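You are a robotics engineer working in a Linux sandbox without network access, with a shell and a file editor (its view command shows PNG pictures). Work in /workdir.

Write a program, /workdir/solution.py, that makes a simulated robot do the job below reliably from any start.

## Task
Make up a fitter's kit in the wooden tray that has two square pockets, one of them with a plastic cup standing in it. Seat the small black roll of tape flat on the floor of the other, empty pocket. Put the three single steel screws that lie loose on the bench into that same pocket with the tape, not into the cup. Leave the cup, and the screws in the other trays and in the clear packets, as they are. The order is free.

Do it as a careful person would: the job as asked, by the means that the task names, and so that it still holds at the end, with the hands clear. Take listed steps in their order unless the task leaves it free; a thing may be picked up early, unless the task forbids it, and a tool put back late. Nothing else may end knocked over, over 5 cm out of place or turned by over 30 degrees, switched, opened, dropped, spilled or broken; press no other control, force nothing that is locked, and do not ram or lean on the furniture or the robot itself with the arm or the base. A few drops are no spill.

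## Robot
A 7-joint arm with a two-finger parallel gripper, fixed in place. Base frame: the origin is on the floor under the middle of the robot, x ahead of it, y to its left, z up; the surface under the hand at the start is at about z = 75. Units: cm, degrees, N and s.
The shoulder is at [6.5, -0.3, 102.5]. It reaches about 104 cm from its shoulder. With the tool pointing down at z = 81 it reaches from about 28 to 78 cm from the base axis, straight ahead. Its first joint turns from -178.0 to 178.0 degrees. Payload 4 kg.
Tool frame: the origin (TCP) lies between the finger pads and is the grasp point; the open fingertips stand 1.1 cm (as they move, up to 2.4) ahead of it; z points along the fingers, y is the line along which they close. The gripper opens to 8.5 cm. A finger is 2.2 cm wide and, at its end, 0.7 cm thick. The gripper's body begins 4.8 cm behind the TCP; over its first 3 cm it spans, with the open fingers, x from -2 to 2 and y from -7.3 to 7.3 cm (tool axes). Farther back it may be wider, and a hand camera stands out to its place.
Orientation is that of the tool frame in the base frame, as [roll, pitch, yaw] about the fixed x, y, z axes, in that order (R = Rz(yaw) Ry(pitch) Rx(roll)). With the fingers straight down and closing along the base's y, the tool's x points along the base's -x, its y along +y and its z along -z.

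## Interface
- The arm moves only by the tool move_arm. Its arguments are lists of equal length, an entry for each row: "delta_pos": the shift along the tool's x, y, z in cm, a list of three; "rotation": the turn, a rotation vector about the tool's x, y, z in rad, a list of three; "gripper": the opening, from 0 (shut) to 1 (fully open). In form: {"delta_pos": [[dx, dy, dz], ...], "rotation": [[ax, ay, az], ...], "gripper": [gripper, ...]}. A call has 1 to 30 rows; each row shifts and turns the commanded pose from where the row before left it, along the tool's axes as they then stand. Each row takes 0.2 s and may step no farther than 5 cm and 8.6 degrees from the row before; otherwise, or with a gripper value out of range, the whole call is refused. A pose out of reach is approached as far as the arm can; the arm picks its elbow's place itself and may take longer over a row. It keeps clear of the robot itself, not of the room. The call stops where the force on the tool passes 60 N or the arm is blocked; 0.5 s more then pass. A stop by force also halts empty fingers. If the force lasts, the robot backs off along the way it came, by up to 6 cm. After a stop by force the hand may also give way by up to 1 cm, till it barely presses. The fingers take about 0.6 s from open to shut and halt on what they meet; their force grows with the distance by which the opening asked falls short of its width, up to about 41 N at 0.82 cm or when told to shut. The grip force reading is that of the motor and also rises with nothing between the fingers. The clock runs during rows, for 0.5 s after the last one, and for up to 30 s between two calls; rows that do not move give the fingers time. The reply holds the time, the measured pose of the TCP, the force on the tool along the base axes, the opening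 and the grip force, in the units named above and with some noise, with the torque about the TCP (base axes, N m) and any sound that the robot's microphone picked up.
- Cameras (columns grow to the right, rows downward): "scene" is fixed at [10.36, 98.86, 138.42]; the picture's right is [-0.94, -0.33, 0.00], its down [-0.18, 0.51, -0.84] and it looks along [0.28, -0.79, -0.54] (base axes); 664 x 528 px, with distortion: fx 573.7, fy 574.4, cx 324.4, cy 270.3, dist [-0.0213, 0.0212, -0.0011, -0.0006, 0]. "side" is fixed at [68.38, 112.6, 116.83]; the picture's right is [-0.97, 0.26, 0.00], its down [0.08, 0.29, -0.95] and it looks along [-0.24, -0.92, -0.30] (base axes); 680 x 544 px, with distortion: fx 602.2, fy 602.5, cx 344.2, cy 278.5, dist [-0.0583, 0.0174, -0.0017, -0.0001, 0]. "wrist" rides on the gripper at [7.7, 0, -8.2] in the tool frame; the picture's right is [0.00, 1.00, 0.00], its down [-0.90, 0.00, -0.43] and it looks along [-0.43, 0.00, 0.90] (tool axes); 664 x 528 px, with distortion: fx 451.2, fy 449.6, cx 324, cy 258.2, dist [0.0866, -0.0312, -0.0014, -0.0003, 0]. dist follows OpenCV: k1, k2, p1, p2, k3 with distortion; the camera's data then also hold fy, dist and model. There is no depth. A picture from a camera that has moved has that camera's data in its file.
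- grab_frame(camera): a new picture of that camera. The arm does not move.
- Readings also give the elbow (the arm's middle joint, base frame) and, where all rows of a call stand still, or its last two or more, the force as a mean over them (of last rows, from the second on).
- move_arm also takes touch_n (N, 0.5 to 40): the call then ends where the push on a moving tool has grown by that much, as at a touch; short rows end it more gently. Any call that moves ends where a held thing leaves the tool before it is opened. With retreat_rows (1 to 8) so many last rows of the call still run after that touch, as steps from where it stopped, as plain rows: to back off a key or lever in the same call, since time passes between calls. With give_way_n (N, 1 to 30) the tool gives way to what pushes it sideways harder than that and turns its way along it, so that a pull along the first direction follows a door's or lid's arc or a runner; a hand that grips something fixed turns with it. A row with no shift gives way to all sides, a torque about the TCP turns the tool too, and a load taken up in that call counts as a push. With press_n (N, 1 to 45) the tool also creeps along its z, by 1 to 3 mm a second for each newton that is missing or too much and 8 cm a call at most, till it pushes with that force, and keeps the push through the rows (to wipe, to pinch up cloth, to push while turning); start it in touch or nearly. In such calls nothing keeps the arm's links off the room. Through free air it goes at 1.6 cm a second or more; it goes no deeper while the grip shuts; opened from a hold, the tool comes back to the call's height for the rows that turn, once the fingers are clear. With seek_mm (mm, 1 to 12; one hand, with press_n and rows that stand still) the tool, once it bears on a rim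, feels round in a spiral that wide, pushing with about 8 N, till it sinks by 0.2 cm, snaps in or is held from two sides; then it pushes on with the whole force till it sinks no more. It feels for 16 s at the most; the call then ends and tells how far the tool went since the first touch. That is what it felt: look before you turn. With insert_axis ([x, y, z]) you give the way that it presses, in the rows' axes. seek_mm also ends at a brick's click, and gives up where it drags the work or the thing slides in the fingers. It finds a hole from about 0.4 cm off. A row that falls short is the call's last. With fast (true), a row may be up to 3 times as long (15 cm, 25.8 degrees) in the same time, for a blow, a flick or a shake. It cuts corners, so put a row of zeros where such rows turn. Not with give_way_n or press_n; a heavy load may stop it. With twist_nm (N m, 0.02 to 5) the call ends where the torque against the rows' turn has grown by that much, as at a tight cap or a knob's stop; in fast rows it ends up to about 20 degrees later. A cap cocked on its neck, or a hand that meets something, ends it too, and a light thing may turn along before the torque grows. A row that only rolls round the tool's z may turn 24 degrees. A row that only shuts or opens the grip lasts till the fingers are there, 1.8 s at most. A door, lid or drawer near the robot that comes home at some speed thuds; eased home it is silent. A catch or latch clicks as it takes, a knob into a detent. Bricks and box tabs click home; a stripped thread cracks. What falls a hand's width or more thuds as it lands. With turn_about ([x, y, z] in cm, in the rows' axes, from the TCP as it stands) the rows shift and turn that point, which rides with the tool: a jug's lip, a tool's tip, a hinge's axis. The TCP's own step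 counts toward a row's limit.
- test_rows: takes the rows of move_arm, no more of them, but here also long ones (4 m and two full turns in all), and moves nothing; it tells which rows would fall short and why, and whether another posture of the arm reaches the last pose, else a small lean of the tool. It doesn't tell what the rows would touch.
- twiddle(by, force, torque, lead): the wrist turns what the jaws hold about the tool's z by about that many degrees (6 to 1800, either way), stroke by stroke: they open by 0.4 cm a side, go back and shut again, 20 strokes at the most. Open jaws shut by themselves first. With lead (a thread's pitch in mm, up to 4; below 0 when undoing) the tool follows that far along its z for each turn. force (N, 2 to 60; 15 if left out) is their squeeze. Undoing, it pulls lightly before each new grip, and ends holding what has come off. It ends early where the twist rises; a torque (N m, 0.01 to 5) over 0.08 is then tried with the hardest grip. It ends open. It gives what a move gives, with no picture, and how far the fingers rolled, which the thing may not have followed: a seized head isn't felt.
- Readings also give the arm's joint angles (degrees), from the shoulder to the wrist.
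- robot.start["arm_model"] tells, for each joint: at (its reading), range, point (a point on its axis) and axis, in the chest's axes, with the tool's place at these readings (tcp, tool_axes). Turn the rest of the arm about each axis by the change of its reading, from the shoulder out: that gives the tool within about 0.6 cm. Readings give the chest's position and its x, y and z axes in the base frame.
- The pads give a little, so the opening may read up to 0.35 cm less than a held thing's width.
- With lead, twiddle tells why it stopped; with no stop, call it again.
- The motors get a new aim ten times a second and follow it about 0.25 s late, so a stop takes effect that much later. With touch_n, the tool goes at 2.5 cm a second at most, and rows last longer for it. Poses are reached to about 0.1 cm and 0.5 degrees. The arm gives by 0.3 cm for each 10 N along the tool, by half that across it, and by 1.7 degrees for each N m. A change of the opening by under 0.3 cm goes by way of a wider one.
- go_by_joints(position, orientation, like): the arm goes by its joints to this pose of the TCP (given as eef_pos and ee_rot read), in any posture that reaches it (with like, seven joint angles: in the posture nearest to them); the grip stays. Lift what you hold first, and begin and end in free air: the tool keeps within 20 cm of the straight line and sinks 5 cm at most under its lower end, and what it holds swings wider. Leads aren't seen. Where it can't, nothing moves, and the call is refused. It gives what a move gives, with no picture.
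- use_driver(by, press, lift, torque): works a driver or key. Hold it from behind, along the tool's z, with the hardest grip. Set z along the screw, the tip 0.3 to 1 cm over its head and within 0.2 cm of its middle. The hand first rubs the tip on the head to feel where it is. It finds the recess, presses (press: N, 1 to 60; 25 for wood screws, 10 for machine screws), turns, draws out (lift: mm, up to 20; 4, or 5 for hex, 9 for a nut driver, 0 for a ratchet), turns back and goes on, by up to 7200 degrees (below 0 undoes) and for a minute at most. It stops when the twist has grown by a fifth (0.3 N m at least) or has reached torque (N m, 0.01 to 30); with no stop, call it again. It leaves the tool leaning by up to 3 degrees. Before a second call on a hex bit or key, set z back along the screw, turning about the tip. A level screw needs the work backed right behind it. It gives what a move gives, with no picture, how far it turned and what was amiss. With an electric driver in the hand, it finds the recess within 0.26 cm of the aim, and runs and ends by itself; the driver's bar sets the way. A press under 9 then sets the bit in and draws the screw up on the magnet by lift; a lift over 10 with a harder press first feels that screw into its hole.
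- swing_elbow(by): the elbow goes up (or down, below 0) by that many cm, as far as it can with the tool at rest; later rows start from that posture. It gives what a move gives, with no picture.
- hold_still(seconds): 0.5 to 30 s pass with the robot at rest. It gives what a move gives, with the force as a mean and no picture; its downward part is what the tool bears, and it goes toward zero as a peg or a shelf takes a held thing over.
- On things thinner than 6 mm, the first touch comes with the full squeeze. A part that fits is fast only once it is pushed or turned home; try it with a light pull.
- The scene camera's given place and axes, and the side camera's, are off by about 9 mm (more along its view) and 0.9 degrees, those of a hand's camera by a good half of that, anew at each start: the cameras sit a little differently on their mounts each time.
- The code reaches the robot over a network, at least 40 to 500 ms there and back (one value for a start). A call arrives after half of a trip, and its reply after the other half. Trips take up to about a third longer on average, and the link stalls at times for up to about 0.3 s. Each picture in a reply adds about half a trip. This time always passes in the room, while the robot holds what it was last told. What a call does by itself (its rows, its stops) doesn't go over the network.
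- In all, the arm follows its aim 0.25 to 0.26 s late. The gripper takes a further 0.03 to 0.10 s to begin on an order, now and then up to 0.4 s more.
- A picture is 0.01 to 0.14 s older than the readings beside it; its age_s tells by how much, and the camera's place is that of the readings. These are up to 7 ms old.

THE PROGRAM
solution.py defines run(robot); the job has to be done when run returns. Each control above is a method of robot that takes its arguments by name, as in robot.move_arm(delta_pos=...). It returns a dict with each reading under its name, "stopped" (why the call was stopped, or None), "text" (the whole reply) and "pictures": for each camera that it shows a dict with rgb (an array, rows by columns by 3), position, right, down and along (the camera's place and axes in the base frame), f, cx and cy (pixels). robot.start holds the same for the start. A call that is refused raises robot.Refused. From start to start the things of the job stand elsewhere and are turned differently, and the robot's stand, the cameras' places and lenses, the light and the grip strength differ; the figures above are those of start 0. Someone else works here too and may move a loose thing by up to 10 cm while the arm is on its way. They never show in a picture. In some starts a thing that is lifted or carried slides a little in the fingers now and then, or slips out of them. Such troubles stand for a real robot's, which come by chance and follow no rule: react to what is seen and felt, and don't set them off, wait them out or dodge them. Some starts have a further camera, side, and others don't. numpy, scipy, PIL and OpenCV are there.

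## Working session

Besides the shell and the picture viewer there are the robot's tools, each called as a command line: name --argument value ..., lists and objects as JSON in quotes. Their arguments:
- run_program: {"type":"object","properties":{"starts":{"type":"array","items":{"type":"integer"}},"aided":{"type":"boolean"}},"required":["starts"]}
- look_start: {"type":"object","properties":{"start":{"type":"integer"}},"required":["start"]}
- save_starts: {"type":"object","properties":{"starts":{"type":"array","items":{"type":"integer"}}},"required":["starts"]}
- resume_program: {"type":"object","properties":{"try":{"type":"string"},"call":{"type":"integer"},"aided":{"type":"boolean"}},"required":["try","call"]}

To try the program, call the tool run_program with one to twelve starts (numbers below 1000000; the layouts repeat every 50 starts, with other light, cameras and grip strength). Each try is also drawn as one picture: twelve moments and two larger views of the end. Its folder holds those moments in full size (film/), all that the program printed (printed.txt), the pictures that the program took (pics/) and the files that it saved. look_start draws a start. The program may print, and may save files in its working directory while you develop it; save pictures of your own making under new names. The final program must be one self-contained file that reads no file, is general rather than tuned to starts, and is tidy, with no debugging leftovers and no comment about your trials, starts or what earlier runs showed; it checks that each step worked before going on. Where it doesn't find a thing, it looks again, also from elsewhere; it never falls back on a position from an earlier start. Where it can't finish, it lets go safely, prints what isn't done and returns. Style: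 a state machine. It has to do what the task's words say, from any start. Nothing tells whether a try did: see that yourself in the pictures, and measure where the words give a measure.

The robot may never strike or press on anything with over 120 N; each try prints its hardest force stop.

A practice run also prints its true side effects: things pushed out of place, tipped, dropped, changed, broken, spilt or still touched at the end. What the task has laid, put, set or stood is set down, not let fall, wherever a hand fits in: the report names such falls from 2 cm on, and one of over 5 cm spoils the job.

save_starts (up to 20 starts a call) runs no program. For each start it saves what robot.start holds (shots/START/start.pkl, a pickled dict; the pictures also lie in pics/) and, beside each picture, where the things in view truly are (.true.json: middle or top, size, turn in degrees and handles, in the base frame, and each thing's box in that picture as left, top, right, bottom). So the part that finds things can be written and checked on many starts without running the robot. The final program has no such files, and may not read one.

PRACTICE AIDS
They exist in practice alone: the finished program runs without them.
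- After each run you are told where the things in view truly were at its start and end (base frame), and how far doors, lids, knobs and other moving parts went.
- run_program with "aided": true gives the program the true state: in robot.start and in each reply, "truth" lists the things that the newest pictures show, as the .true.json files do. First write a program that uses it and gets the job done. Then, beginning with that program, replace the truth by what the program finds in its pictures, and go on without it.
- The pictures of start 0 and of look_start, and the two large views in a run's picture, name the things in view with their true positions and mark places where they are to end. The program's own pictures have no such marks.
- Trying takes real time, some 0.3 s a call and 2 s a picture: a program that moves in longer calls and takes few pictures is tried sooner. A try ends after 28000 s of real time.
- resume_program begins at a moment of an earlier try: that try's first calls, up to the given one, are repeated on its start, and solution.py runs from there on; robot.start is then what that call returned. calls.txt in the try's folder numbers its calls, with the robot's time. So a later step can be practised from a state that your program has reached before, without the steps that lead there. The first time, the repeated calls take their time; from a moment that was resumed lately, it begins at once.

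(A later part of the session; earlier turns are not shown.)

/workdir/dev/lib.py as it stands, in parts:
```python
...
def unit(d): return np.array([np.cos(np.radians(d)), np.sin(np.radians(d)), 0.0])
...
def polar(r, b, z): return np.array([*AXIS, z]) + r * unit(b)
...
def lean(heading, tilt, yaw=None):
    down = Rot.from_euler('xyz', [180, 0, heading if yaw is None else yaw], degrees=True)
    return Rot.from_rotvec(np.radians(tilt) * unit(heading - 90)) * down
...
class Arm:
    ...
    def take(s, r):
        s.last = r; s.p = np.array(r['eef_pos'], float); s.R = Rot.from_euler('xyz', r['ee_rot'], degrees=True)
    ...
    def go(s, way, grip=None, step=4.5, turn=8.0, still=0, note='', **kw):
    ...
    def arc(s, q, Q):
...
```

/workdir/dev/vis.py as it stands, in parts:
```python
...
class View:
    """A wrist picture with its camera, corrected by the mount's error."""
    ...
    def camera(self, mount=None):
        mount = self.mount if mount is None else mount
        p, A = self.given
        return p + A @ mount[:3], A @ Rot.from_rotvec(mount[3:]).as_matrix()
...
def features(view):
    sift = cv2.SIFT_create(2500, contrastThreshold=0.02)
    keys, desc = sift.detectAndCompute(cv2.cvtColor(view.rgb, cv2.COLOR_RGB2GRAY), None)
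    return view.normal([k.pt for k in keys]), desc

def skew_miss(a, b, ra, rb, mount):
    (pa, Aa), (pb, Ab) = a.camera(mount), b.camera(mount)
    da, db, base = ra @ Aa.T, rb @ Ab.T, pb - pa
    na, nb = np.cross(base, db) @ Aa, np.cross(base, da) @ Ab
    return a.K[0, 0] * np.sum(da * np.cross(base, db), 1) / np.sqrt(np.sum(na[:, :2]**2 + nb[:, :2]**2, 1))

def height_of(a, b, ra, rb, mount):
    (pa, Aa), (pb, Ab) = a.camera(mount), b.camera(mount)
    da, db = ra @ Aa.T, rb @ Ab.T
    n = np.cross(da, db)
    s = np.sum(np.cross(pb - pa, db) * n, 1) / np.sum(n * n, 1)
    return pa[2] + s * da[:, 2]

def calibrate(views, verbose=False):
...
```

View /workdir/tmp/a.png

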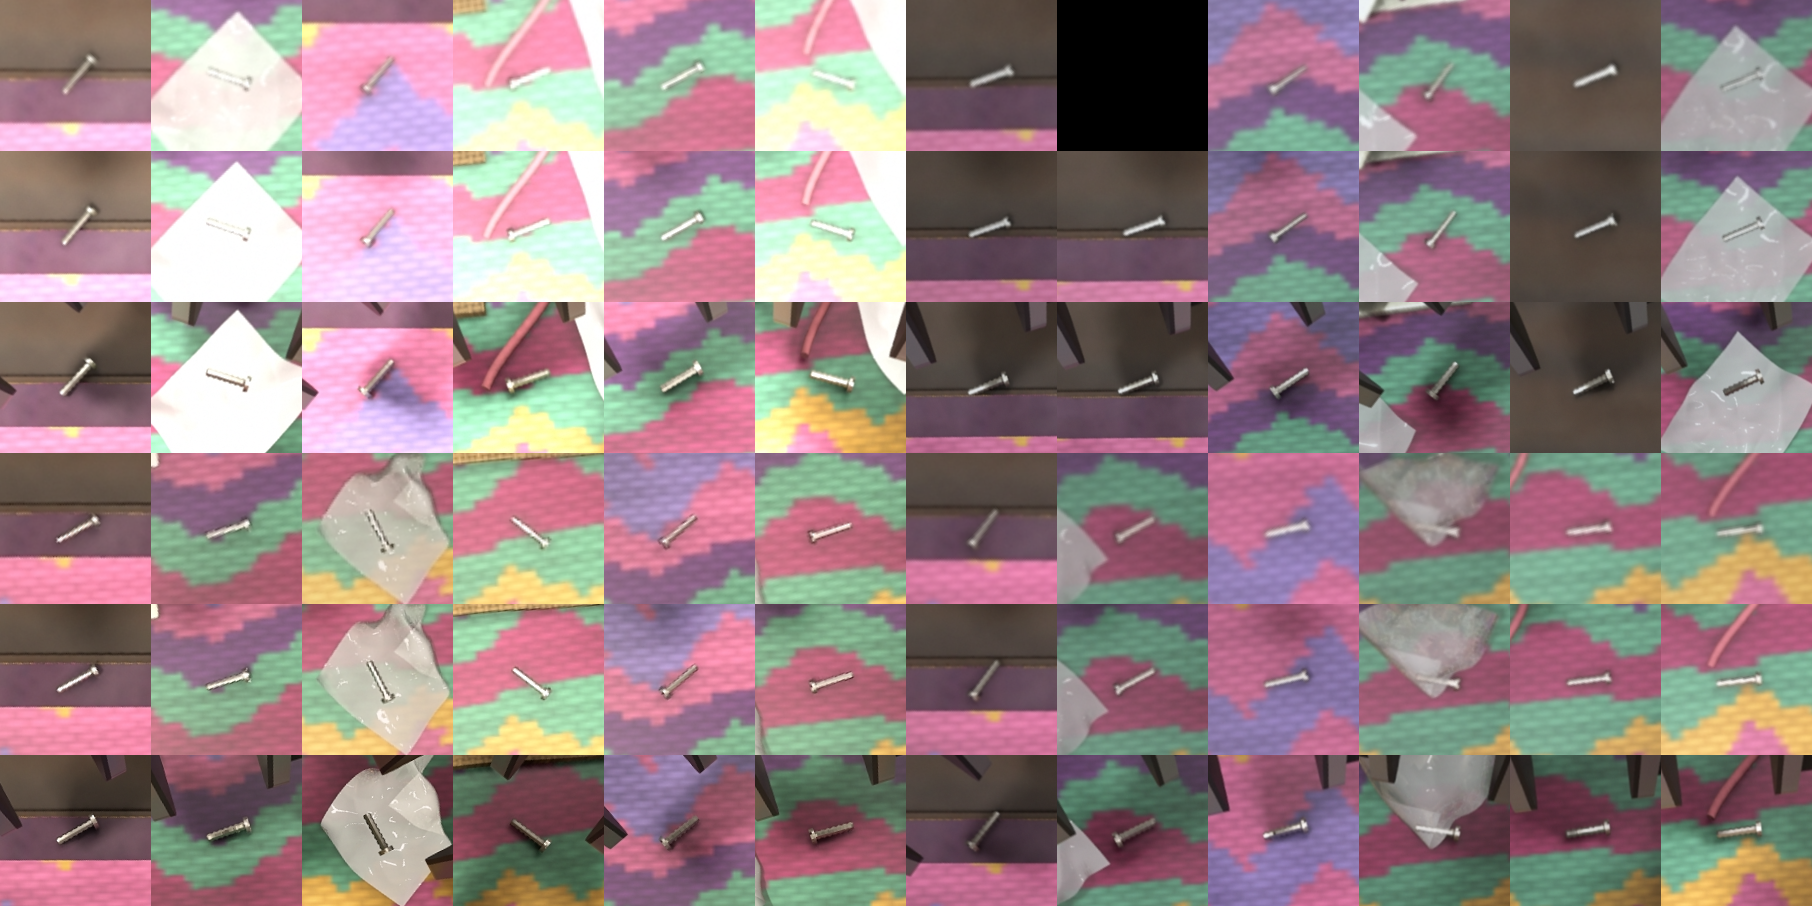

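```bash
cd /workdir && grep -n "^lower\|  rel\|^open" runs/012_start11/trace.txt | sed 's/ j \[[^]]*\]//' | cut -c1-170; cat > dev/t_cal3.py <<'E'
import sys,pickle,time; sys.path.insert(0,'dev')
from vis import *
np.set_printoptions(precision=2,suppress=True,linewidth=160)
for run in ('011_start5','012_start5'):
    L=pickle.load(open(f'runs/{run}/log.pkl','rb'))
    V=[View(l['pic'],np.zeros(6)) for l in L]
    m,n,med,sd=calibrate(V[:7],False)
    print(run,m[:3],np.degrees(m[3:]),n,med)
    F=[features(v) for v in V[:7]]
    M=pickle.load(open('tmp/mounts.pkl','rb'))
    for i in range(7):
        for j in range(i):
            mm=[x for x,y in cv2.BFMatcher().knnMatch(F[i][1],F[j][1],k=2) if x.distance<0.75*y.distance]
            ra,rb=F[i][0][[x.queryIdx for x in mm]],F[j][0][[x.trainIdx for x in mm]]
            z=height_of(V[i],V[j],ra,rb,np.zeros(6)); ok=(np.abs(skew_miss(V[i],V[j],ra,rb,np.zeros(6)))<25)&(z>70)&(z<88)
            if ok.sum()>=12:
                print(' ',i,j,ok.sum(),[np.percentile(skew_miss(V[i],V[j],ra[ok],rb[ok],q),[25,50,75]) for q in (M[5],M[('012',5)])],[np.percentile(height_of(V[i],V[j],ra[ok],rb[ok],q),20).round(2) for q in (M[5],M[('012',5)])])
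E
python3 dev/t_cal3.py
```

```text
57:lower t 86.5 tip [80.73  7.61 77.14] err [0.01 0.07 0.45] rot 0.3 F [-0.1, -0.4, 0.7] open 4.65 20.2 ["stopped in row 13: the force on the tool changed by as much as w
58:  rel [([80.3, 7.5, 76.7], 2)]
59:open t 87.8 tip [80.61  7.64 77.38] err [-0.09  0.02  0.03] rot 0.5 F [-0.8, 0.3, 1.1] open 5.28 0.0 []
119:lower t 177.4 tip [84.31  8.25 76.03] err [-0.04 -0.01 -0.13] rot 0.2 F [0.0, -0.5, 0.4] open 1.8 8.7 []
120:  rel [([84.2, 8.2, 76.4], 23)]
121:open t 178.8 tip [84.31  8.23 76.19] err [ 0.   -0.01  0.04] rot 0.1 F [0.4, 0.6, -0.1] open 2.28 0.0 []
192:lower t 266.4 tip [84.21  8.14 76.18] err [ 0.04 -0.07  0.01] rot 0.4 F [-0.4, 0.1, 2.6] open 1.8 6.0 []
193:  rel [([84.3, 8.2, 76.4], 14), ([84.2, 8.4, 75.9], 7)]
194:open t 267.7 tip [84.17  8.2  76.09] err [-0.03  0.06 -0.2 ] rot 0.1 F [0.1, 2.0, 0.4] open 2.2 0.0 []
011_start5 [ 0.23 -0.58  0.76] [ 0.31 -0.05 -0.17] 1136 0.24497855221806253
  1 0 27 [array([0.92, 1.01, 1.06]), array([2.55, 2.62, 2.72])] [np.float64(74.94), np.float64(74.02)]
  2 0 26 [array([-0.63, -0.55, -0.33]), array([0.53, 0.58, 0.77])] [np.float64(74.84), np.float64(73.98)]
  2 1 113 [array([-0.  ,  0.2 ,  0.42]), array([0.38, 0.61, 0.87])] [np.float64(74.38), np.float64(73.27)]
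  3 2 96 [array([-0.16,  0.04,  0.32]), array([0.18, 0.32, 0.52])] [np.float64(75.32), np.float64(74.13)]
  4 2 79 [array([-0.36, -0.19,  0.04]), array([-0.36, -0.25, -0.14])] [np.float64(75.18), np.float64(73.91)]
  4 3 318 [array([-0.23,  0.01,  0.18]), array([-1.17, -0.39,  0.87])] [np.float64(74.67), np.float64(74.86)]
  5 2 26 [array([-0.14,  0.09,  0.2 ]), array([-0.09, -0.02,  0.04])] [np.float64(75.19), np.float64(74.12)]
  5 3 66 [array([-0.05,  0.19,  0.51]), array([-0.92, -0.49, -0.06])] [np.float64(75.21), np.float64(74.08)]
  5 4 149 [array([-0.31, -0.04,  0.14]), array([-0.28,  0.12,  0.34])] [np.float64(75.35), np.float64(74.64)]
  6 3 93 [array([-0.23, -0.1 ,  0.27]), array([0.23, 0.53, 0.89])] [np.float64(75.25), np.float64(74.7)]
  6 4 177 [array([-0.27,  0.01,  0.26]), array([-0.58, -0.41, -0.12])] [np.float64(75.27), np.float64(75.02)]
  6 5 112 [array([-0.27, -0.04,  0.12]), array([-1.8 , -1.57, -1.32])] [np.float64(75.22), np.float64(74.87)]
012_start5 [ 0.06 -0.91  1.52] [ 0.17 -0.12 -0.52] 964 0.4134483687681945
  1 0 37 [array([0.21, 0.29, 0.39]), array([1.77, 1.96, 2.06])] [np.float64(74.96), np.float64(74.03)]
  2 0 39 [array([-1.16, -0.96, -0.77]), array([-0.01,  0.15,  0.32])] [np.float64(74.9), np.float64(74.05)]
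  2 1 112 [array([-0.24, -0.1 ,  0.14]), array([0.16, 0.33, 0.57])] [np.float64(74.58), np.float64(73.47)]
  3 2 106 [array([-0.52, -0.39, -0.28]), array([-0.26, -0.13, -0.05])] [np.float64(75.2), np.float64(74.0)]
  4 2 86 [array([-0.19,  0.01,  0.2 ]), array([-0.23, -0.06,  0.08])] [np.float64(75.33), np.float64(74.04)]
  4 3 287 [array([-0.34,  0.75,  1.68]), array([0.13, 0.41, 0.78])] [np.float64(73.23), np.float64(73.75)]
  5 2 16 [array([-0.09,  0.01,  0.18]), array([-0.09, -0.  ,  0.08])] [np.float64(75.25), np.float64(74.17)]
  5 3 62 [array([-0.4 ,  0.6 ,  1.94]), array([-0.26,  0.13,  0.64])] [np.float64(75.61), np.float64(74.52)]
  5 4 139 [array([-0.26, -0.08,  0.18]), array([-0.15,  0.02,  0.31])] [np.float64(75.15), np.float64(74.45)]
  6 3 97 [array([-0.93, -0.56,  0.96]), array([-0.45, -0.04,  1.82])] [np.float64(75.47), np.float64(74.89)]
  6 4 179 [array([1.52, 1.67, 1.91]), array([0.84, 1.23, 2.18])] [np.float64(75.23), np.float64(74.93)]
  6 5 93 [array([0.95, 1.18, 1.45]), array([-0.53, -0.26,  0.19])] [np.float64(75.5), np.float64(75.12)]
```

```bash
cd /workdir && cat > dev/t_cal4.py <<'E'
import sys,pickle,time; sys.path.insert(0,'dev')
from vis import *
np.set_printoptions(precision=3,suppress=True,linewidth=160)
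for run in ('011_start5','012_start5','012_start11'):
    L=pickle.load(open(f'runs/{run}/log.pkl','rb'))
    for l in L[:9]:
        V=View(l['pic'],np.zeros(6)); p,A=V.camera()
        B=l['R'].T@A
        print(run,l['note'][:6],l['pic']['age_s'],l['R'].T@(p-l['p']), Rot.from_matrix(B).as_euler('xyz',degrees=True), l['pic']['right'],l['pic']['position'])
E
python3 dev/t_cal4.py; sed -n 1,16p runs/012_start5/trace.txt | grep -v shot | cut -c1-170
```

```text
011_start5 survey 0.124 [ 7.715 -0.043 -8.166] [-25.506   0.056  90.018] [ 0.884 -0.468 -0.001] [ 38.17  60.58 118.92]
011_start5 survey 0.111 [ 7.799 -0.012 -8.149] [-25.552  -0.106  90.123] [ 0.882 -0.472  0.001] [ 27.24  40.28 122.7 ]
011_start5 survey 0.098 [ 7.734  0.021 -8.245] [-25.43    0.203  90.14 ] [ 0.585 -0.811  0.002] [ 47.78  30.18 122.68]
011_start5 survey 0.1 [ 7.684 -0.037 -8.19 ] [-25.433   0.073  90.041] [ 0.171 -0.985 -0.002] [ 72.37  11.96 121.33]
011_start5 tray 0.103 [ 7.655 -0.041 -8.057] [-25.443   0.06   90.039] [ 0.187 -0.982  0.002] [ 77.37  10.62 107.03]
011_start5 tray 0.103 [ 7.691  0.022 -8.136] [-25.52   -0.051  89.978] [-0.673 -0.641 -0.37 ] [ 85.94   6.04 104.97]
011_start5 tray 0.112 [ 7.687 -0.038 -8.246] [-25.447  -0.048  90.099] [ 0.195 -0.981  0.001] [ 90.02  13.44 102.99]
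011_start5 look b 0.095 [ 7.708 -0.112 -8.144] [-25.489  -0.086  89.956] [ 0.917 -0.4    0.001] [30.93 58.28 98.67]
011_start5 hover  0.099 [ 7.719 -0.029 -8.128] [-25.453   0.094  90.062] [ 0.922 -0.387 -0.   ] [31.91 60.73 91.7 ]
012_start5 survey 0.114 [ 7.707 -0.051 -8.171] [-25.436   0.009  89.975] [ 0.883 -0.469  0.   ] [ 38.14  60.56 118.97]
012_start5 survey 0.117 [ 7.717 -0.053 -8.132] [-25.505  -0.015  90.011] [ 0.882 -0.472  0.001] [ 27.38  40.34 122.63]
012_start5 survey 0.127 [ 7.698 -0.039 -8.211] [-25.401   0.135  90.111] [ 0.587 -0.809  0.004] [ 47.76  30.23 122.67]
012_start5 survey 0.103 [ 7.683 -0.059 -8.308] [-25.21    0.152  90.088] [ 0.173 -0.985 -0.004] [ 72.41  11.88 121.2 ]
012_start5 tray 0.121 [ 7.674 -0.1   -8.184] [-25.444  -0.048  89.993] [ 0.188 -0.982  0.004] [ 77.11  10.72 107.22]
012_start5 tray 0.113 [ 7.65  -0.037 -8.172] [-25.453  -0.024  89.969] [-0.674 -0.641 -0.368] [ 85.97   6.07 104.91]
012_start5 tray 0.113 [ 7.657  0.038 -8.205] [-25.362  -0.009  90.065] [ 0.193 -0.981  0.002] [ 90.03  13.44 102.97]
012_start5 look b 0.096 [ 7.767 -0.134 -8.181] [-25.502  -0.014  90.006] [ 0.918 -0.397 -0.   ] [30.96 58.37 98.68]
012_start5 hover  0.114 [ 7.777 -0.013 -8.093] [-25.468   0.079  90.057] [ 0.918 -0.396 -0.002] [31.93 60.75 91.71]
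012_start11 survey 0.043 [ 7.702  0.051 -8.14 ] [-25.466  -0.054  89.975] [ 0.885 -0.465 -0.002] [ 38.27  60.54 118.93]
012_start11 survey 0.031 [ 7.735  0.058 -8.137] [-25.527  -0.106  89.956] [ 0.882 -0.471  0.002] [ 27.35  40.3  122.65]
012_start11 survey 0.018 [ 7.706  0.028 -8.147] [-25.48   -0.089  89.956] [ 0.586 -0.811  0.001] [ 47.59  30.26 122.61]
012_start11 survey 0.018 [ 7.704 -0.027 -8.219] [-25.408   0.072  89.999] [ 0.178 -0.984 -0.003] [ 72.52  11.84 120.85]
012_start11 tray 0.04 [ 7.734  0.004 -8.133] [-25.533  -0.04   90.005] [ 0.19  -0.982  0.001] [ 72.49   5.89 107.34]
012_start11 tray 0.019 [ 7.715 -0.032 -8.085] [-25.571  -0.078  89.814] [-0.672 -0.641 -0.369] [ 80.76   0.82 105.12]
012_start11 tray 0.016 [ 7.742  0.042 -8.179] [-25.512  -0.102  90.057] [ 0.192 -0.982 -0.001] [ 85.14   8.35 102.9 ]
012_start11 look b 0.032 [ 7.707  0.067 -8.176] [-25.455  -0.079  89.985] [ 0.762 -0.648 -0.001] [32.1  30.41 97.33]
012_start11 hover  0.045 [ 7.733 -0.017 -8.162] [-25.596   0.073  90.036] [-0.502 -0.865 -0.001] [35.02 24.05 90.82]
survey t 8.7 tip [ 26.01  37.63 110.99] err [ 0.07  0.14 -0.02] rot 0.3 F [0.9, 0.7, 0.0] open 8.52 0.0 j [ 68  -3   6 101   1  56   0] []
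survey t 10.7 tip [ 45.28  28.33 111.01] err [ 0.08 -0.15  0.  ] rot 0.5 F [0.5, 0.2, 0.4] open 8.52 0.1 j [52  5 18 93 -3 58  3] []
survey t 13.1 tip [ 71.67  11.76 109.08] err [ 0.04  0.18 -0.03] rot 0.5 F [0.7, -0.5, 0.1] open 8.52 0.1 j [ 27  25  27  77 -20  45  14] []
tray t 14.8 tip [78.34 10.79 95.24] err [-0.1  -0.33  0.01] rot 0.5 F [0.1, 1.1, -0.5] open 8.52 0.1 j [ 12  36   7  90 -36  10  36] []
tray t 17.3 tip [85.1  12.67 94.91] err [ 0.11  0.26 -0.1 ] rot 0.2 F [0.5, -0.6, -0.6] open 8.52 0.0 j [ 19  59  40  37 -41  67 -44] []
tray t 19.7 tip [88.07 13.05 91.09] err [0.05 0.06 0.04] rot 0.3 F [0.0, -0.1, -0.1] open 8.52 0.1 j [ 18  60  31  41 -35  54  17] []
pocket [86.5 12.7 75.7] 11.0 18.0 24.0
look t 24.3 tip [29.46 54.57 87.29] err [0.15 0.1  0.29] rot 0.3 F [0.4, -0.3, -0.8] open 8.52 0.1 j [ 80  35  21  95 -24  33  19] []
```

```bash
cd /workdir && cat >> dev/vis.py <<'E'

def calibrate2(views, z0=75.2, zs=0.3):
    F = [features(v) for v in views]; pairs = []
    def land(view, rays, x):
        p, A = view.camera(x[:6]); d = rays @ A.T
        return (p + d * ((z0 + x[6] - p[2]) / d[:, 2:]))[:, :2]
    x = np.zeros(7)
    for i in range(len(views)):
        for j in range(i):
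            m = [a for a, b in cv2.BFMatcher().knnMatch(F[i][1], F[j][1], k=2) if a.distance < 0.8 * b.distance]
            if not m: continue
            ra, rb = F[i][0][[a.queryIdx for a in m]], F[j][0][[a.trainIdx for a in m]]
            ok = np.linalg.norm(land(views[i], ra, x) - land(views[j], rb, x), axis=1) < 3
            if ok.sum() >= 8: pairs.append((views[i], ra[ok], views[j], rb[ok]))
    spread = np.array([0.5] * 3 + [0.012] * 3 + [zs])
    def gaps(x): return np.concatenate([land(a, ra, x) - land(b, rb, x) for a, ra, b, rb in pairs])
    for scale in (1, 0.5, 0.25, 0.12, 0.06, 0.06, 0.06):
        w = 1 / (scale + np.sum(gaps(x)**2, 1, keepdims=True) / scale)
        x = least_squares(lambda x: np.r_[(gaps(x) * w).ravel(), x / spread], x, x_scale=spread).x
    g = np.linalg.norm(gaps(x), axis=1)
    return x, (g < 0.1).sum(), len(g)
E
cat > dev/t_cal5.py <<'E'
import sys,pickle,time,glob; sys.path.insert(0,'dev')
from vis import *
np.set_printoptions(precision=2,suppress=True,linewidth=160)
M=pickle.load(open('tmp/mounts.pkl','rb')); N={}
for run in sorted(glob.glob('runs/01[12]_*'),key=lambda r:int(r.split('start')[1])):
    L=pickle.load(open(f'{run}/log.pkl','rb'))
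    V=[View(l['pic'],np.zeros(6)) for l in L]
    x,n,nn=calibrate2(V[:7]); s=int(run.split('start')[1]); m=M[s] if '011' in run else M[('012',s)]
    print(run[5:],x[:3],np.degrees(x[3:6]),x[6].round(2),n,nn,'| old',m[:3],np.degrees(m[3:]))
    N[run[5:]]=x[:6]
pickle.dump(N,open('tmp/mounts2.pkl','wb'))
E
python3 dev/t_cal5.py
```

```text
011_start0 [0.06 0.32 1.12] [ 0.06 -0.2   0.04] 0.13 1073 1629 | old [0.05 0.31 1.18] [ 0.06 -0.21  0.02]
011_start1 [-0.28 -0.02 -0.31] [-0.56  0.11 -0.61] -0.14 725 1584 | old [-0.3  -0.03 -0.09] [-0.55  0.08 -0.73]
011_start2 [0.18 0.05 0.33] [-0.08  0.25 -0.15] -0.0 1183 1909 | old [0.18 0.05 0.27] [-0.1   0.28 -0.14]
011_start3 [-0.02 -0.87  0.99] [-0.36  0.63  0.13] -0.02 1057 1618 | old [-0.02 -0.86  1.  ] [-0.34  0.63  0.14]
011_start4 [-0.07 -0.12  0.09] [-0.2  -0.57 -0.29] 0.08 757 1374 | old [-0.1  -0.11  0.15] [-0.16 -0.52 -0.29]
011_start5 [ 0.22 -0.61  0.71] [ 0.25 -0.03 -0.2 ] 0.08 667 1460 | old [ 0.23 -0.58  0.76] [ 0.31 -0.05 -0.17]
012_start5 [ 0.21 -0.98  0.85] [-0.22  0.01 -0.38] -0.14 436 1446 | old [ 0.06 -0.91  1.52] [ 0.17 -0.12 -0.52]
011_start7 [ 0.33  0.05 -0.24] [ 0.61  0.04 -0.06] -0.07 1194 1819 | old [ 0.35  0.07 -0.23] [ 0.63 -0.   -0.07]
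011_start8 [0.25 0.46 0.5 ] [ 0.44 -0.39 -0.21] -0.03 1159 1909 | old [0.29 0.46 0.56] [ 0.46 -0.45 -0.23]
011_start9 [0.77 0.06 0.18] [-0.11 -0.26  0.35] -0.05 1171 1968 | old [ 0.77 -0.01  0.52] [-0.1  -0.31  0.35]
011_start11 [ 0.06 -0.39  0.56] [0.09 0.32 0.24] -0.02 647 1102 | old [ 0.06 -0.36  0.58] [0.12 0.32 0.24]
012_start11 [ 0.07 -0.38  0.56] [0.1  0.33 0.25] -0.0 622 1124 | old [ 0.07 -0.36  0.57] [0.13 0.33 0.25]
012_start13 [0.03 0.21 0.41] [-0.09  0.3  -0.07] -0.12 1194 1601 | old [0.02 0.19 0.47] [-0.08  0.3  -0.07]
012_start16 [-0.22 -0.03 -0.32] [0.32 0.38 0.07] -0.03 887 1444 | old [-0.22 -0.03 -0.34] [0.32 0.38 0.07]
```

```bash
cd /workdir && (cat dev/lib.py; cat <<'E'

import sys, io, contextlib
def run(robot):
    buf = io.StringIO(); log = []; out=[]
    with contextlib.redirect_stdout(buf):
        a = Arm(robot); first = True
        def shots(note):
            p0, R0 = a.p, a.R; line = []
            for k in range(4):
                if k in (0, 2, 3):
                    r = robot.grab_frame(camera='wrist')
                    log.append(dict(note=note, k=k, pic=r['pictures']['wrist'], truth=r['truth'], p=np.array(r['eef_pos']), rot=r['ee_rot'], opening=8.5))
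                a.take(robot.hold_still(seconds=0.7))
                line.append('%.2f/%.2f' % (np.linalg.norm(a.p - p0), np.degrees((R0.inv() * a.R).magnitude()))); p0, R0 = a.p, a.R
            out.append(' '.join(line))
        for r, b, z, t in ((66, 62, 108, 30), (42, 62, 112, 25), (48, 36, 112, 25), (66, 10, 110, 36)):
            p, R = polar(r, b, z), lean(b, t)
            if first:
                a.take(robot.go_by_joints(position=p.tolist(), orientation=R.as_euler('xyz', degrees=True).tolist(), like=[b, 15, 0, 85, 0, 55, 0])); first = False
            else: a.go(a.arc(p, R), note='survey')
            shots('survey')
        pk = [x for x in log[-1]['truth'] if 'near part' in x['name'] and 'divided' in x['name']][0]
        c = np.array(pk['top']); hd = pk['yaw']; u = unit(hd)
        for off, z, t, sp in ((-9, 96, 45, 0), (-2, 96, 25, -60), (1, 92, 30, 0)):
            a.go([(np.array([*(c + u * off)[:2], z]), lean(hd, t, hd + sp))], note='tray'); shots('tray')
    pickle.dump(log, open('log.pkl', 'wb')); print('\n'.join(out))
E
) > solution.py; head -3 solution.py
```

```text
import time, pickle
import numpy as np, cv2
from scipy.spatial.transform import Rotation as Rot, Slerp
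```

run_program --starts '[5,1]' --aided true

```text
start 5: the program crashed; ended at 6 s after 2 calls; force stops 0; side effects: none; picture: runs/013_start5/film.png
truly, at the start (base frame, cm): black insulating tape middle [30.1, 56.3, 75.9], turned -156.0 degrees; screw middle [49.9, 61.5, 75.2], turned 126.0 degrees; screw middle [33.5, 70.2, 75.2], turned 48.0 degrees; screw middle [38.9, 43.2, 75.2], turned 157.0 degrees; spare phone middle [36.4, 23.2, 75.5], turned -82.0 degrees; blanking plate middle [50.4, 27.4, 76.8], turned 180.0 degrees
truly, at the end (base frame, cm): black insulating tape middle [30.1, 56.3, 75.9], turned -156.0 degrees; screw middle [49.9, 61.5, 75.2], turned 126.0 degrees; screw middle [33.5, 70.2, 75.2], turned 48.0 degrees; screw middle [38.9, 43.2, 75.2], turned 157.0 degrees; clear wrapper middle [58.4, 67.5, 75.4], its own corners [[61.3, 61.8, 75.2], [63.0, 71.7, 75.2], [56.0, 73.3, 75.5], [53.5, 63.6, 75.2]], 98% lying open; green card scrap middle [56.0, 78.4, 75.3], its own corners [[53.1, 80.0, 75.3], [56.6, 75.1, 75.3], [58.9, 76.8, 75.2], [55.4, 81.6, 75.4]], 100% lying open; packed screw middle [66.2, 52.4, 75.5], turned -76.0 degrees; wrapped screw packet middle [66.6, 52.4, 75.7], its own corners [[68.4, 50.8, 75.7], [67.5, 54.6, 75.6], [64.7, 53.9, 75.7], [65.7, 50.2, 75.7]], 100% lying open; packed screw middle [67.0, 52.3, 75.5], turned 112.0 degrees
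Traceback (most recent call last):
  File "solution.py", line 77, in run
    shots('survey')
    ~~~~~^^^^^^^^^^
  File "solution.py", line 68, in shots
    log.append(dict(note=note, k=k, pic=r['pictures']['wrist'], truth=r['truth'], p=np.array(r['eef_pos']), rot=r['ee_rot'], opening=8.5))
                                                                                             ~^^^^^^^^^^^
KeyError: 'eef_pos'

start 1: the program crashed; ended at 7 s after 2 calls; force stops 0; side effects: none; picture: runs/013_start1/film.png
truly, at the start (base frame, cm): black insulating tape middle [39.3, 55.1, 75.9], turned 117.0 degrees; screw middle [25.4, 30.6, 75.2], turned 2.0 degrees; screw middle [28.4, 34.7, 75.2], turned -29.0 degrees; screw middle [33.1, 52.9, 75.2], turned 39.0 degrees; spare phone middle [31.4, 23.2, 75.5], turned -82.0 degrees; blanking plate middle [45.4, 27.4, 76.8], turned 180.0 degrees; earbud case lid middle [39.9, 13.2, 77.4], turned to -0.0 degrees (shut 0.0, open 100.0); blanking plate middle [51.8, 28.5, 78.2], turned -97.0 degrees; blanking plate middle [50.3, 27.7, 76.6], turned 37.0 degrees; earbud case middle [39.9, 13.3, 76.0], turned -42.0 degrees; blanking plate middle [50.6, 25.0, 76.5], turned -180.0 degrees; green bottle cap middle [49.1, 21.2, 76.2], turned -90.0 degrees; fennel sachet middle [50.5, 21.1, 75.4], its own corners [[46.4, 24.6, 75.4], [46.4, 17.6, 75.4], [54.5, 17.6, 75.4], [54.5, 24.6, 75.4]], 100% lying open; blanking plate middle [54.2, 28.9, 76.4], turned -97.0 degrees
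truly, at the end (base frame, cm): black insulating tape middle [39.3, 55.1, 75.9], turned 117.0 degrees; screw middle [25.4, 30.6, 75.2], turned 2.0 degrees; screw middle [28.4, 34.7, 75.2], turned -29.0 degrees; screw middle [33.1, 52.9, 75.2], turned 39.0 degrees; clear wrapper middle [53.4, 67.5, 75.4], its own corners [[56.3, 61.8, 75.2], [58.0, 71.7, 75.2], [51.0, 73.3, 75.5], [48.5, 63.6, 75.2]], 98% lying open; green card scrap middle [51.0, 78.4, 75.3], its own corners [[48.1, 80.0, 75.3], [51.6, 75.1, 75.3], [53.9, 76.8, 75.2], [50.4, 81.6, 75.4]], 100% lying open; packed screw middle [61.2, 52.4, 75.5], turned -76.0 degrees; wrapped screw packet middle [61.6, 52.4, 75.7], its own corners [[63.4, 50.8, 75.7], [62.5, 54.6, 75.6], [59.7, 53.9, 75.7], [60.7, 50.2, 75.7]], 100% lying open; packed screw middle [62.0, 52.3, 75.5], turned 112.0 degrees; piano switch rocker middle [62.9, 47.3, 77.1], turned to 0.0 degrees (shut 0.0, open 10.0); clear switch sleeve middle [62.4, 49.2, 76.1], its own corners [[66.0, 44.1, 76.2], [62.8, 55.6, 75.9], [58.9, 54.6, 75.9], [61.9, 42.9, 76.2]], 83% lying open; wrapped piano switch middle [62.9, 47.3, 76.1], turned 105.0 degrees; packed screw middle [64.5, 60.7, 75.5], turned -105.0 degrees; wrapped screw packet middle [64.9, 60.4, 75.7], its own corners [[64.3, 62.7, 75.6], [62.8, 59.2, 75.6], [65.5, 58.1, 75.7], [66.8, 61.7, 75.7]], 100% lying open; packed screw middle [65.3, 60.5, 75.5], turned 61.0 degrees; piano switch rocker middle [66.7, 65.4, 77.1], turned to 0.0 degrees (shut 0.0, open 10.0)
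truly, parts that move: earbud case lid turns from 0 (shut) to 100 (open) degrees: -0 at the start, -0 to -0 on the way, -0 at the end; piano switch rocker turns from 0 (shut) to 10 (open) degrees: 0 at the start, 0 to 0 on the way, 0 at the end; piano switch rocker turns from 0 (shut) to 10 (open) degrees: 0 at the start, 0 to 0 on the way, 0 at the end
Traceback (most recent call last):
  File "solution.py", line 77, in run
    shots('survey')
    ~~~~~^^^^^^^^^^
  File "solution.py", line 68, in shots
    log.append(dict(note=note, k=k, pic=r['pictures']['wrist'], truth=r['truth'], p=np.array(r['eef_pos']), rot=r['ee_rot'], opening=8.5))
                                                                                             ~^^^^^^^^^^^
KeyError: 'eef_pos'
```

```bash
cd /workdir && sed -i "s/p=np.array(r\['eef_pos'\]), rot=r\['ee_rot'\]/p=a.p, R=a.R.as_matrix()/" solution.py && grep -c "R=a.R.as_matrix" solution.py
```

```text
1
```

run_program --starts '[5,1]' --aided true

```text
start 5: the program ran to its end; ended at 61 s after 56 calls; force stops 0; side effects: none; picture: runs/014_start5/film.png
truly, at the start (base frame, cm): black insulating tape middle [30.1, 56.3, 75.9], turned -156.0 degrees; screw middle [49.9, 61.5, 75.2], turned 126.0 degrees; screw middle [33.5, 70.2, 75.2], turned 48.0 degrees; screw middle [38.9, 43.2, 75.2], turned 157.0 degrees; spare phone middle [36.4, 23.2, 75.5], turned -82.0 degrees; blanking plate middle [50.4, 27.4, 76.8], turned 180.0 degrees
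truly, at the end (base frame, cm): black insulating tape middle [30.1, 56.3, 75.9], turned -156.0 degrees; divided wooden tray near part top [86.5, 12.7, 75.7], turned 11.0 degrees; screw middle [49.9, 61.5, 75.2], turned 126.0 degrees; screw middle [33.5, 70.2, 75.2], turned 48.0 degrees; screw middle [38.9, 43.2, 75.2], turned 157.0 degrees; divided wooden tray middle [90.8, 13.5, 77.9], turned 11.0 degrees; plastic cup middle [95.5, 14.5, 79.5], turned -90.0 degrees; screw tray middle [84.8, 27.7, 77.9], turned -29.0 degrees; blanking plate middle [103.3, 17.4, 76.5], turned 32.0 degrees; blanking plate middle [105.5, 10.8, 76.1], turned 149.0 degrees; blanking plate middle [105.4, 15.3, 75.5], turned 8.0 degrees; blanking plate middle [107.4, 13.2, 76.5], turned -32.0 degrees; oil bottle cap middle [67.4, 15.5, 76.6], turned 111.0 degrees; clear wrapper middle [71.0, 24.4, 75.6], its own corners [[67.2, 24.5, 75.6], [71.6, 20.7, 76.4], [74.8, 24.1, 75.3], [70.3, 28.0, 76.2]], 100% lying open; blanking plate middle [107.8, 10.1, 75.5], turned 4.0 degrees; blanking plate middle [110.4, 13.7, 78.9], turned -131.0 degrees
truly, parts that move: earbud case lid turns from 0 (shut) to 100 (open) degrees: -0 at the start, -0 to -0 on the way, -0 at the end; piano switch rocker turns from 0 (shut) to 10 (open) degrees: -0 at the start, -0 to -0 on the way, -0 at the end
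0.02/0.00 0.00/0.00 0.01/0.00 0.01/0.00
0.06/0.10 0.01/0.00 0.00/0.00 0.00/0.00
0.01/0.00 0.00/0.00 0.00/0.00 0.00/0.00
0.05/0.10 0.01/0.00 0.00/0.00 0.00/0.00
0.02/0.00 0.01/0.00 0.01/0.00 0.01/0.00
0.12/0.18 0.02/0.00 0.01/0.00 0.00/0.00
0.06/0.10 0.00/0.00 0.00/0.00 0.00/0.00

start 1: the program ran to its end; ended at 60 s after 56 calls; force stops 0; side effects: none; picture: runs/014_start1/film.png
truly, at the start (base frame, cm): black insulating tape middle [39.3, 55.1, 75.9], turned 117.0 degrees; screw middle [25.4, 30.6, 75.2], turned 2.0 degrees; screw middle [28.4, 34.7, 75.2], turned -29.0 degrees; screw middle [33.1, 52.9, 75.2], turned 39.0 degrees; spare phone middle [31.4, 23.2, 75.5], turned -82.0 degrees; blanking plate middle [45.4, 27.4, 76.8], turned 180.0 degrees; earbud case lid middle [39.9, 13.2, 77.4], turned to -0.0 degrees (shut 0.0, open 100.0); blanking plate middle [51.8, 28.5, 78.2], turned -97.0 degrees; blanking plate middle [50.3, 27.7, 76.6], turned 37.0 degrees; earbud case middle [39.9, 13.3, 76.0], turned -42.0 degrees; blanking plate middle [50.6, 25.0, 76.5], turned -180.0 degrees; green bottle cap middle [49.1, 21.2, 76.2], turned -90.0 degrees; fennel sachet middle [50.5, 21.1, 75.4], its own corners [[46.4, 24.6, 75.4], [46.4, 17.6, 75.4], [54.5, 17.6, 75.4], [54.5, 24.6, 75.4]], 100% lying open; blanking plate middle [54.2, 28.9, 76.4], turned -97.0 degrees
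truly, at the end (base frame, cm): black insulating tape middle [39.3, 55.1, 75.9], turned 117.0 degrees; divided wooden tray near part top [81.5, 12.7, 75.7], turned 11.0 degrees; screw middle [25.4, 30.6, 75.2], turned 2.0 degrees; screw middle [28.4, 34.7, 75.2], turned -29.0 degrees; screw middle [33.1, 52.9, 75.2], turned 39.0 degrees; divided wooden tray middle [85.8, 13.6, 77.9], turned 11.0 degrees; plastic cup middle [90.5, 14.5, 79.5], turned -90.0 degrees; screw tray middle [79.8, 27.7, 77.9], turned -29.0 degrees; blanking plate middle [98.3, 17.4, 76.5], turned 32.0 degrees; blanking plate middle [100.5, 10.8, 76.1], turned 149.0 degrees; blanking plate middle [100.4, 15.3, 75.5], turned 8.0 degrees; blanking plate middle [102.4, 13.2, 76.5], turned -32.0 degrees; oil bottle cap middle [62.4, 15.5, 76.6], turned 111.0 degrees; clear wrapper middle [66.0, 24.4, 75.6], its own corners [[62.2, 24.5, 75.6], [66.6, 20.7, 76.4], [69.8, 24.1, 75.3], [65.3, 28.0, 76.2]], 100% lying open; blanking plate middle [102.8, 10.1, 75.5], turned 4.0 degrees; socket insert middle [103.5, 16.7, 76.5], turned -114.0 degrees
truly, parts that move: earbud case lid turns from 0 (shut) to 100 (open) degrees: -0 at the start, -0 to -0 on the way, -0 at the end; piano switch rocker turns from 0 (shut) to 10 (open) degrees: 0 at the start, 0 to 0 on the way, 0 at the end; piano switch rocker turns from 0 (shut) to 10 (open) degrees: 0 at the start, 0 to 0 on the way, 0 at the end; piano switch rocker turns from 0 (shut) to 10 (open) degrees: -0 at the start, -0 to -0 on the way, -0 at the end
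0.01/0.00 0.01/0.00 0.01/0.00 0.01/0.00
0.01/0.20 0.01/0.00 0.00/0.00 0.00/0.00
0.03/0.11 0.00/0.00 0.00/0.00 0.00/0.00
0.13/0.28 0.01/0.00 0.00/0.00 0.00/0.00
0.05/0.14 0.01/0.00 0.00/0.00 0.00/0.00
0.01/0.22 0.01/0.00 0.00/0.00 0.00/0.00
0.09/0.26 0.00/0.00 0.00/0.00 0.00/0.00
```

```bash
cd /workdir && cat > dev/t_cal6.py <<'E'
import sys,pickle,time,glob; sys.path.insert(0,'dev')
from vis import *
np.set_printoptions(precision=2,suppress=True,linewidth=160)
for run in ('014_start5','014_start1'):
    L=pickle.load(open(f'runs/{run}/log.pkl','rb'))
    for k in (0,2,3):
        V=[View(l['pic'],np.zeros(6)) for l in L if l['k']==k]
        x,n,nn=calibrate2(V); m,n1,med,_=calibrate(V)
        print(run,k,x[:3],np.degrees(x[3:6]),x[6].round(2),n,nn,'| epi',m[:3],np.degrees(m[3:]),n1,round(med,2))
E
python3 dev/t_cal6.py
```

```text
014_start5 0 [ 0.17 -0.67  0.58] [ 0.13  0.05 -0.09] 0.1 923 1462 | epi [ 0.17 -0.67  0.58] [ 0.14  0.05 -0.08] 1220 0.13
014_start5 2 [ 0.14 -0.68  0.6 ] [ 0.14  0.07 -0.08] 0.08 943 1467 | epi [ 0.14 -0.68  0.52] [ 0.12  0.09 -0.06] 1221 0.13
014_start5 3 [ 0.14 -0.68  0.6 ] [ 0.14  0.07 -0.08] 0.08 918 1432 | epi [ 0.14 -0.68  0.54] [ 0.12  0.08 -0.07] 1170 0.12
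014_start1 0 [-0.25  0.19 -0.4 ] [-0.38  0.11 -0.55] 0.03 741 1636 | epi [-0.23  0.19 -0.4 ] [-0.38  0.04 -0.58] 1078 0.33
014_start1 2 [-0.26  0.2  -0.42] [-0.33  0.09 -0.56] 0.01 1043 1614 | epi [-0.27  0.21 -0.44] [-0.33  0.09 -0.57] 1284 0.12
014_start1 3 [-0.26  0.19 -0.43] [-0.34  0.09 -0.56] 0.01 1025 1545 | epi [-0.26  0.2  -0.45] [-0.35  0.09 -0.57] 1224 0.13
```

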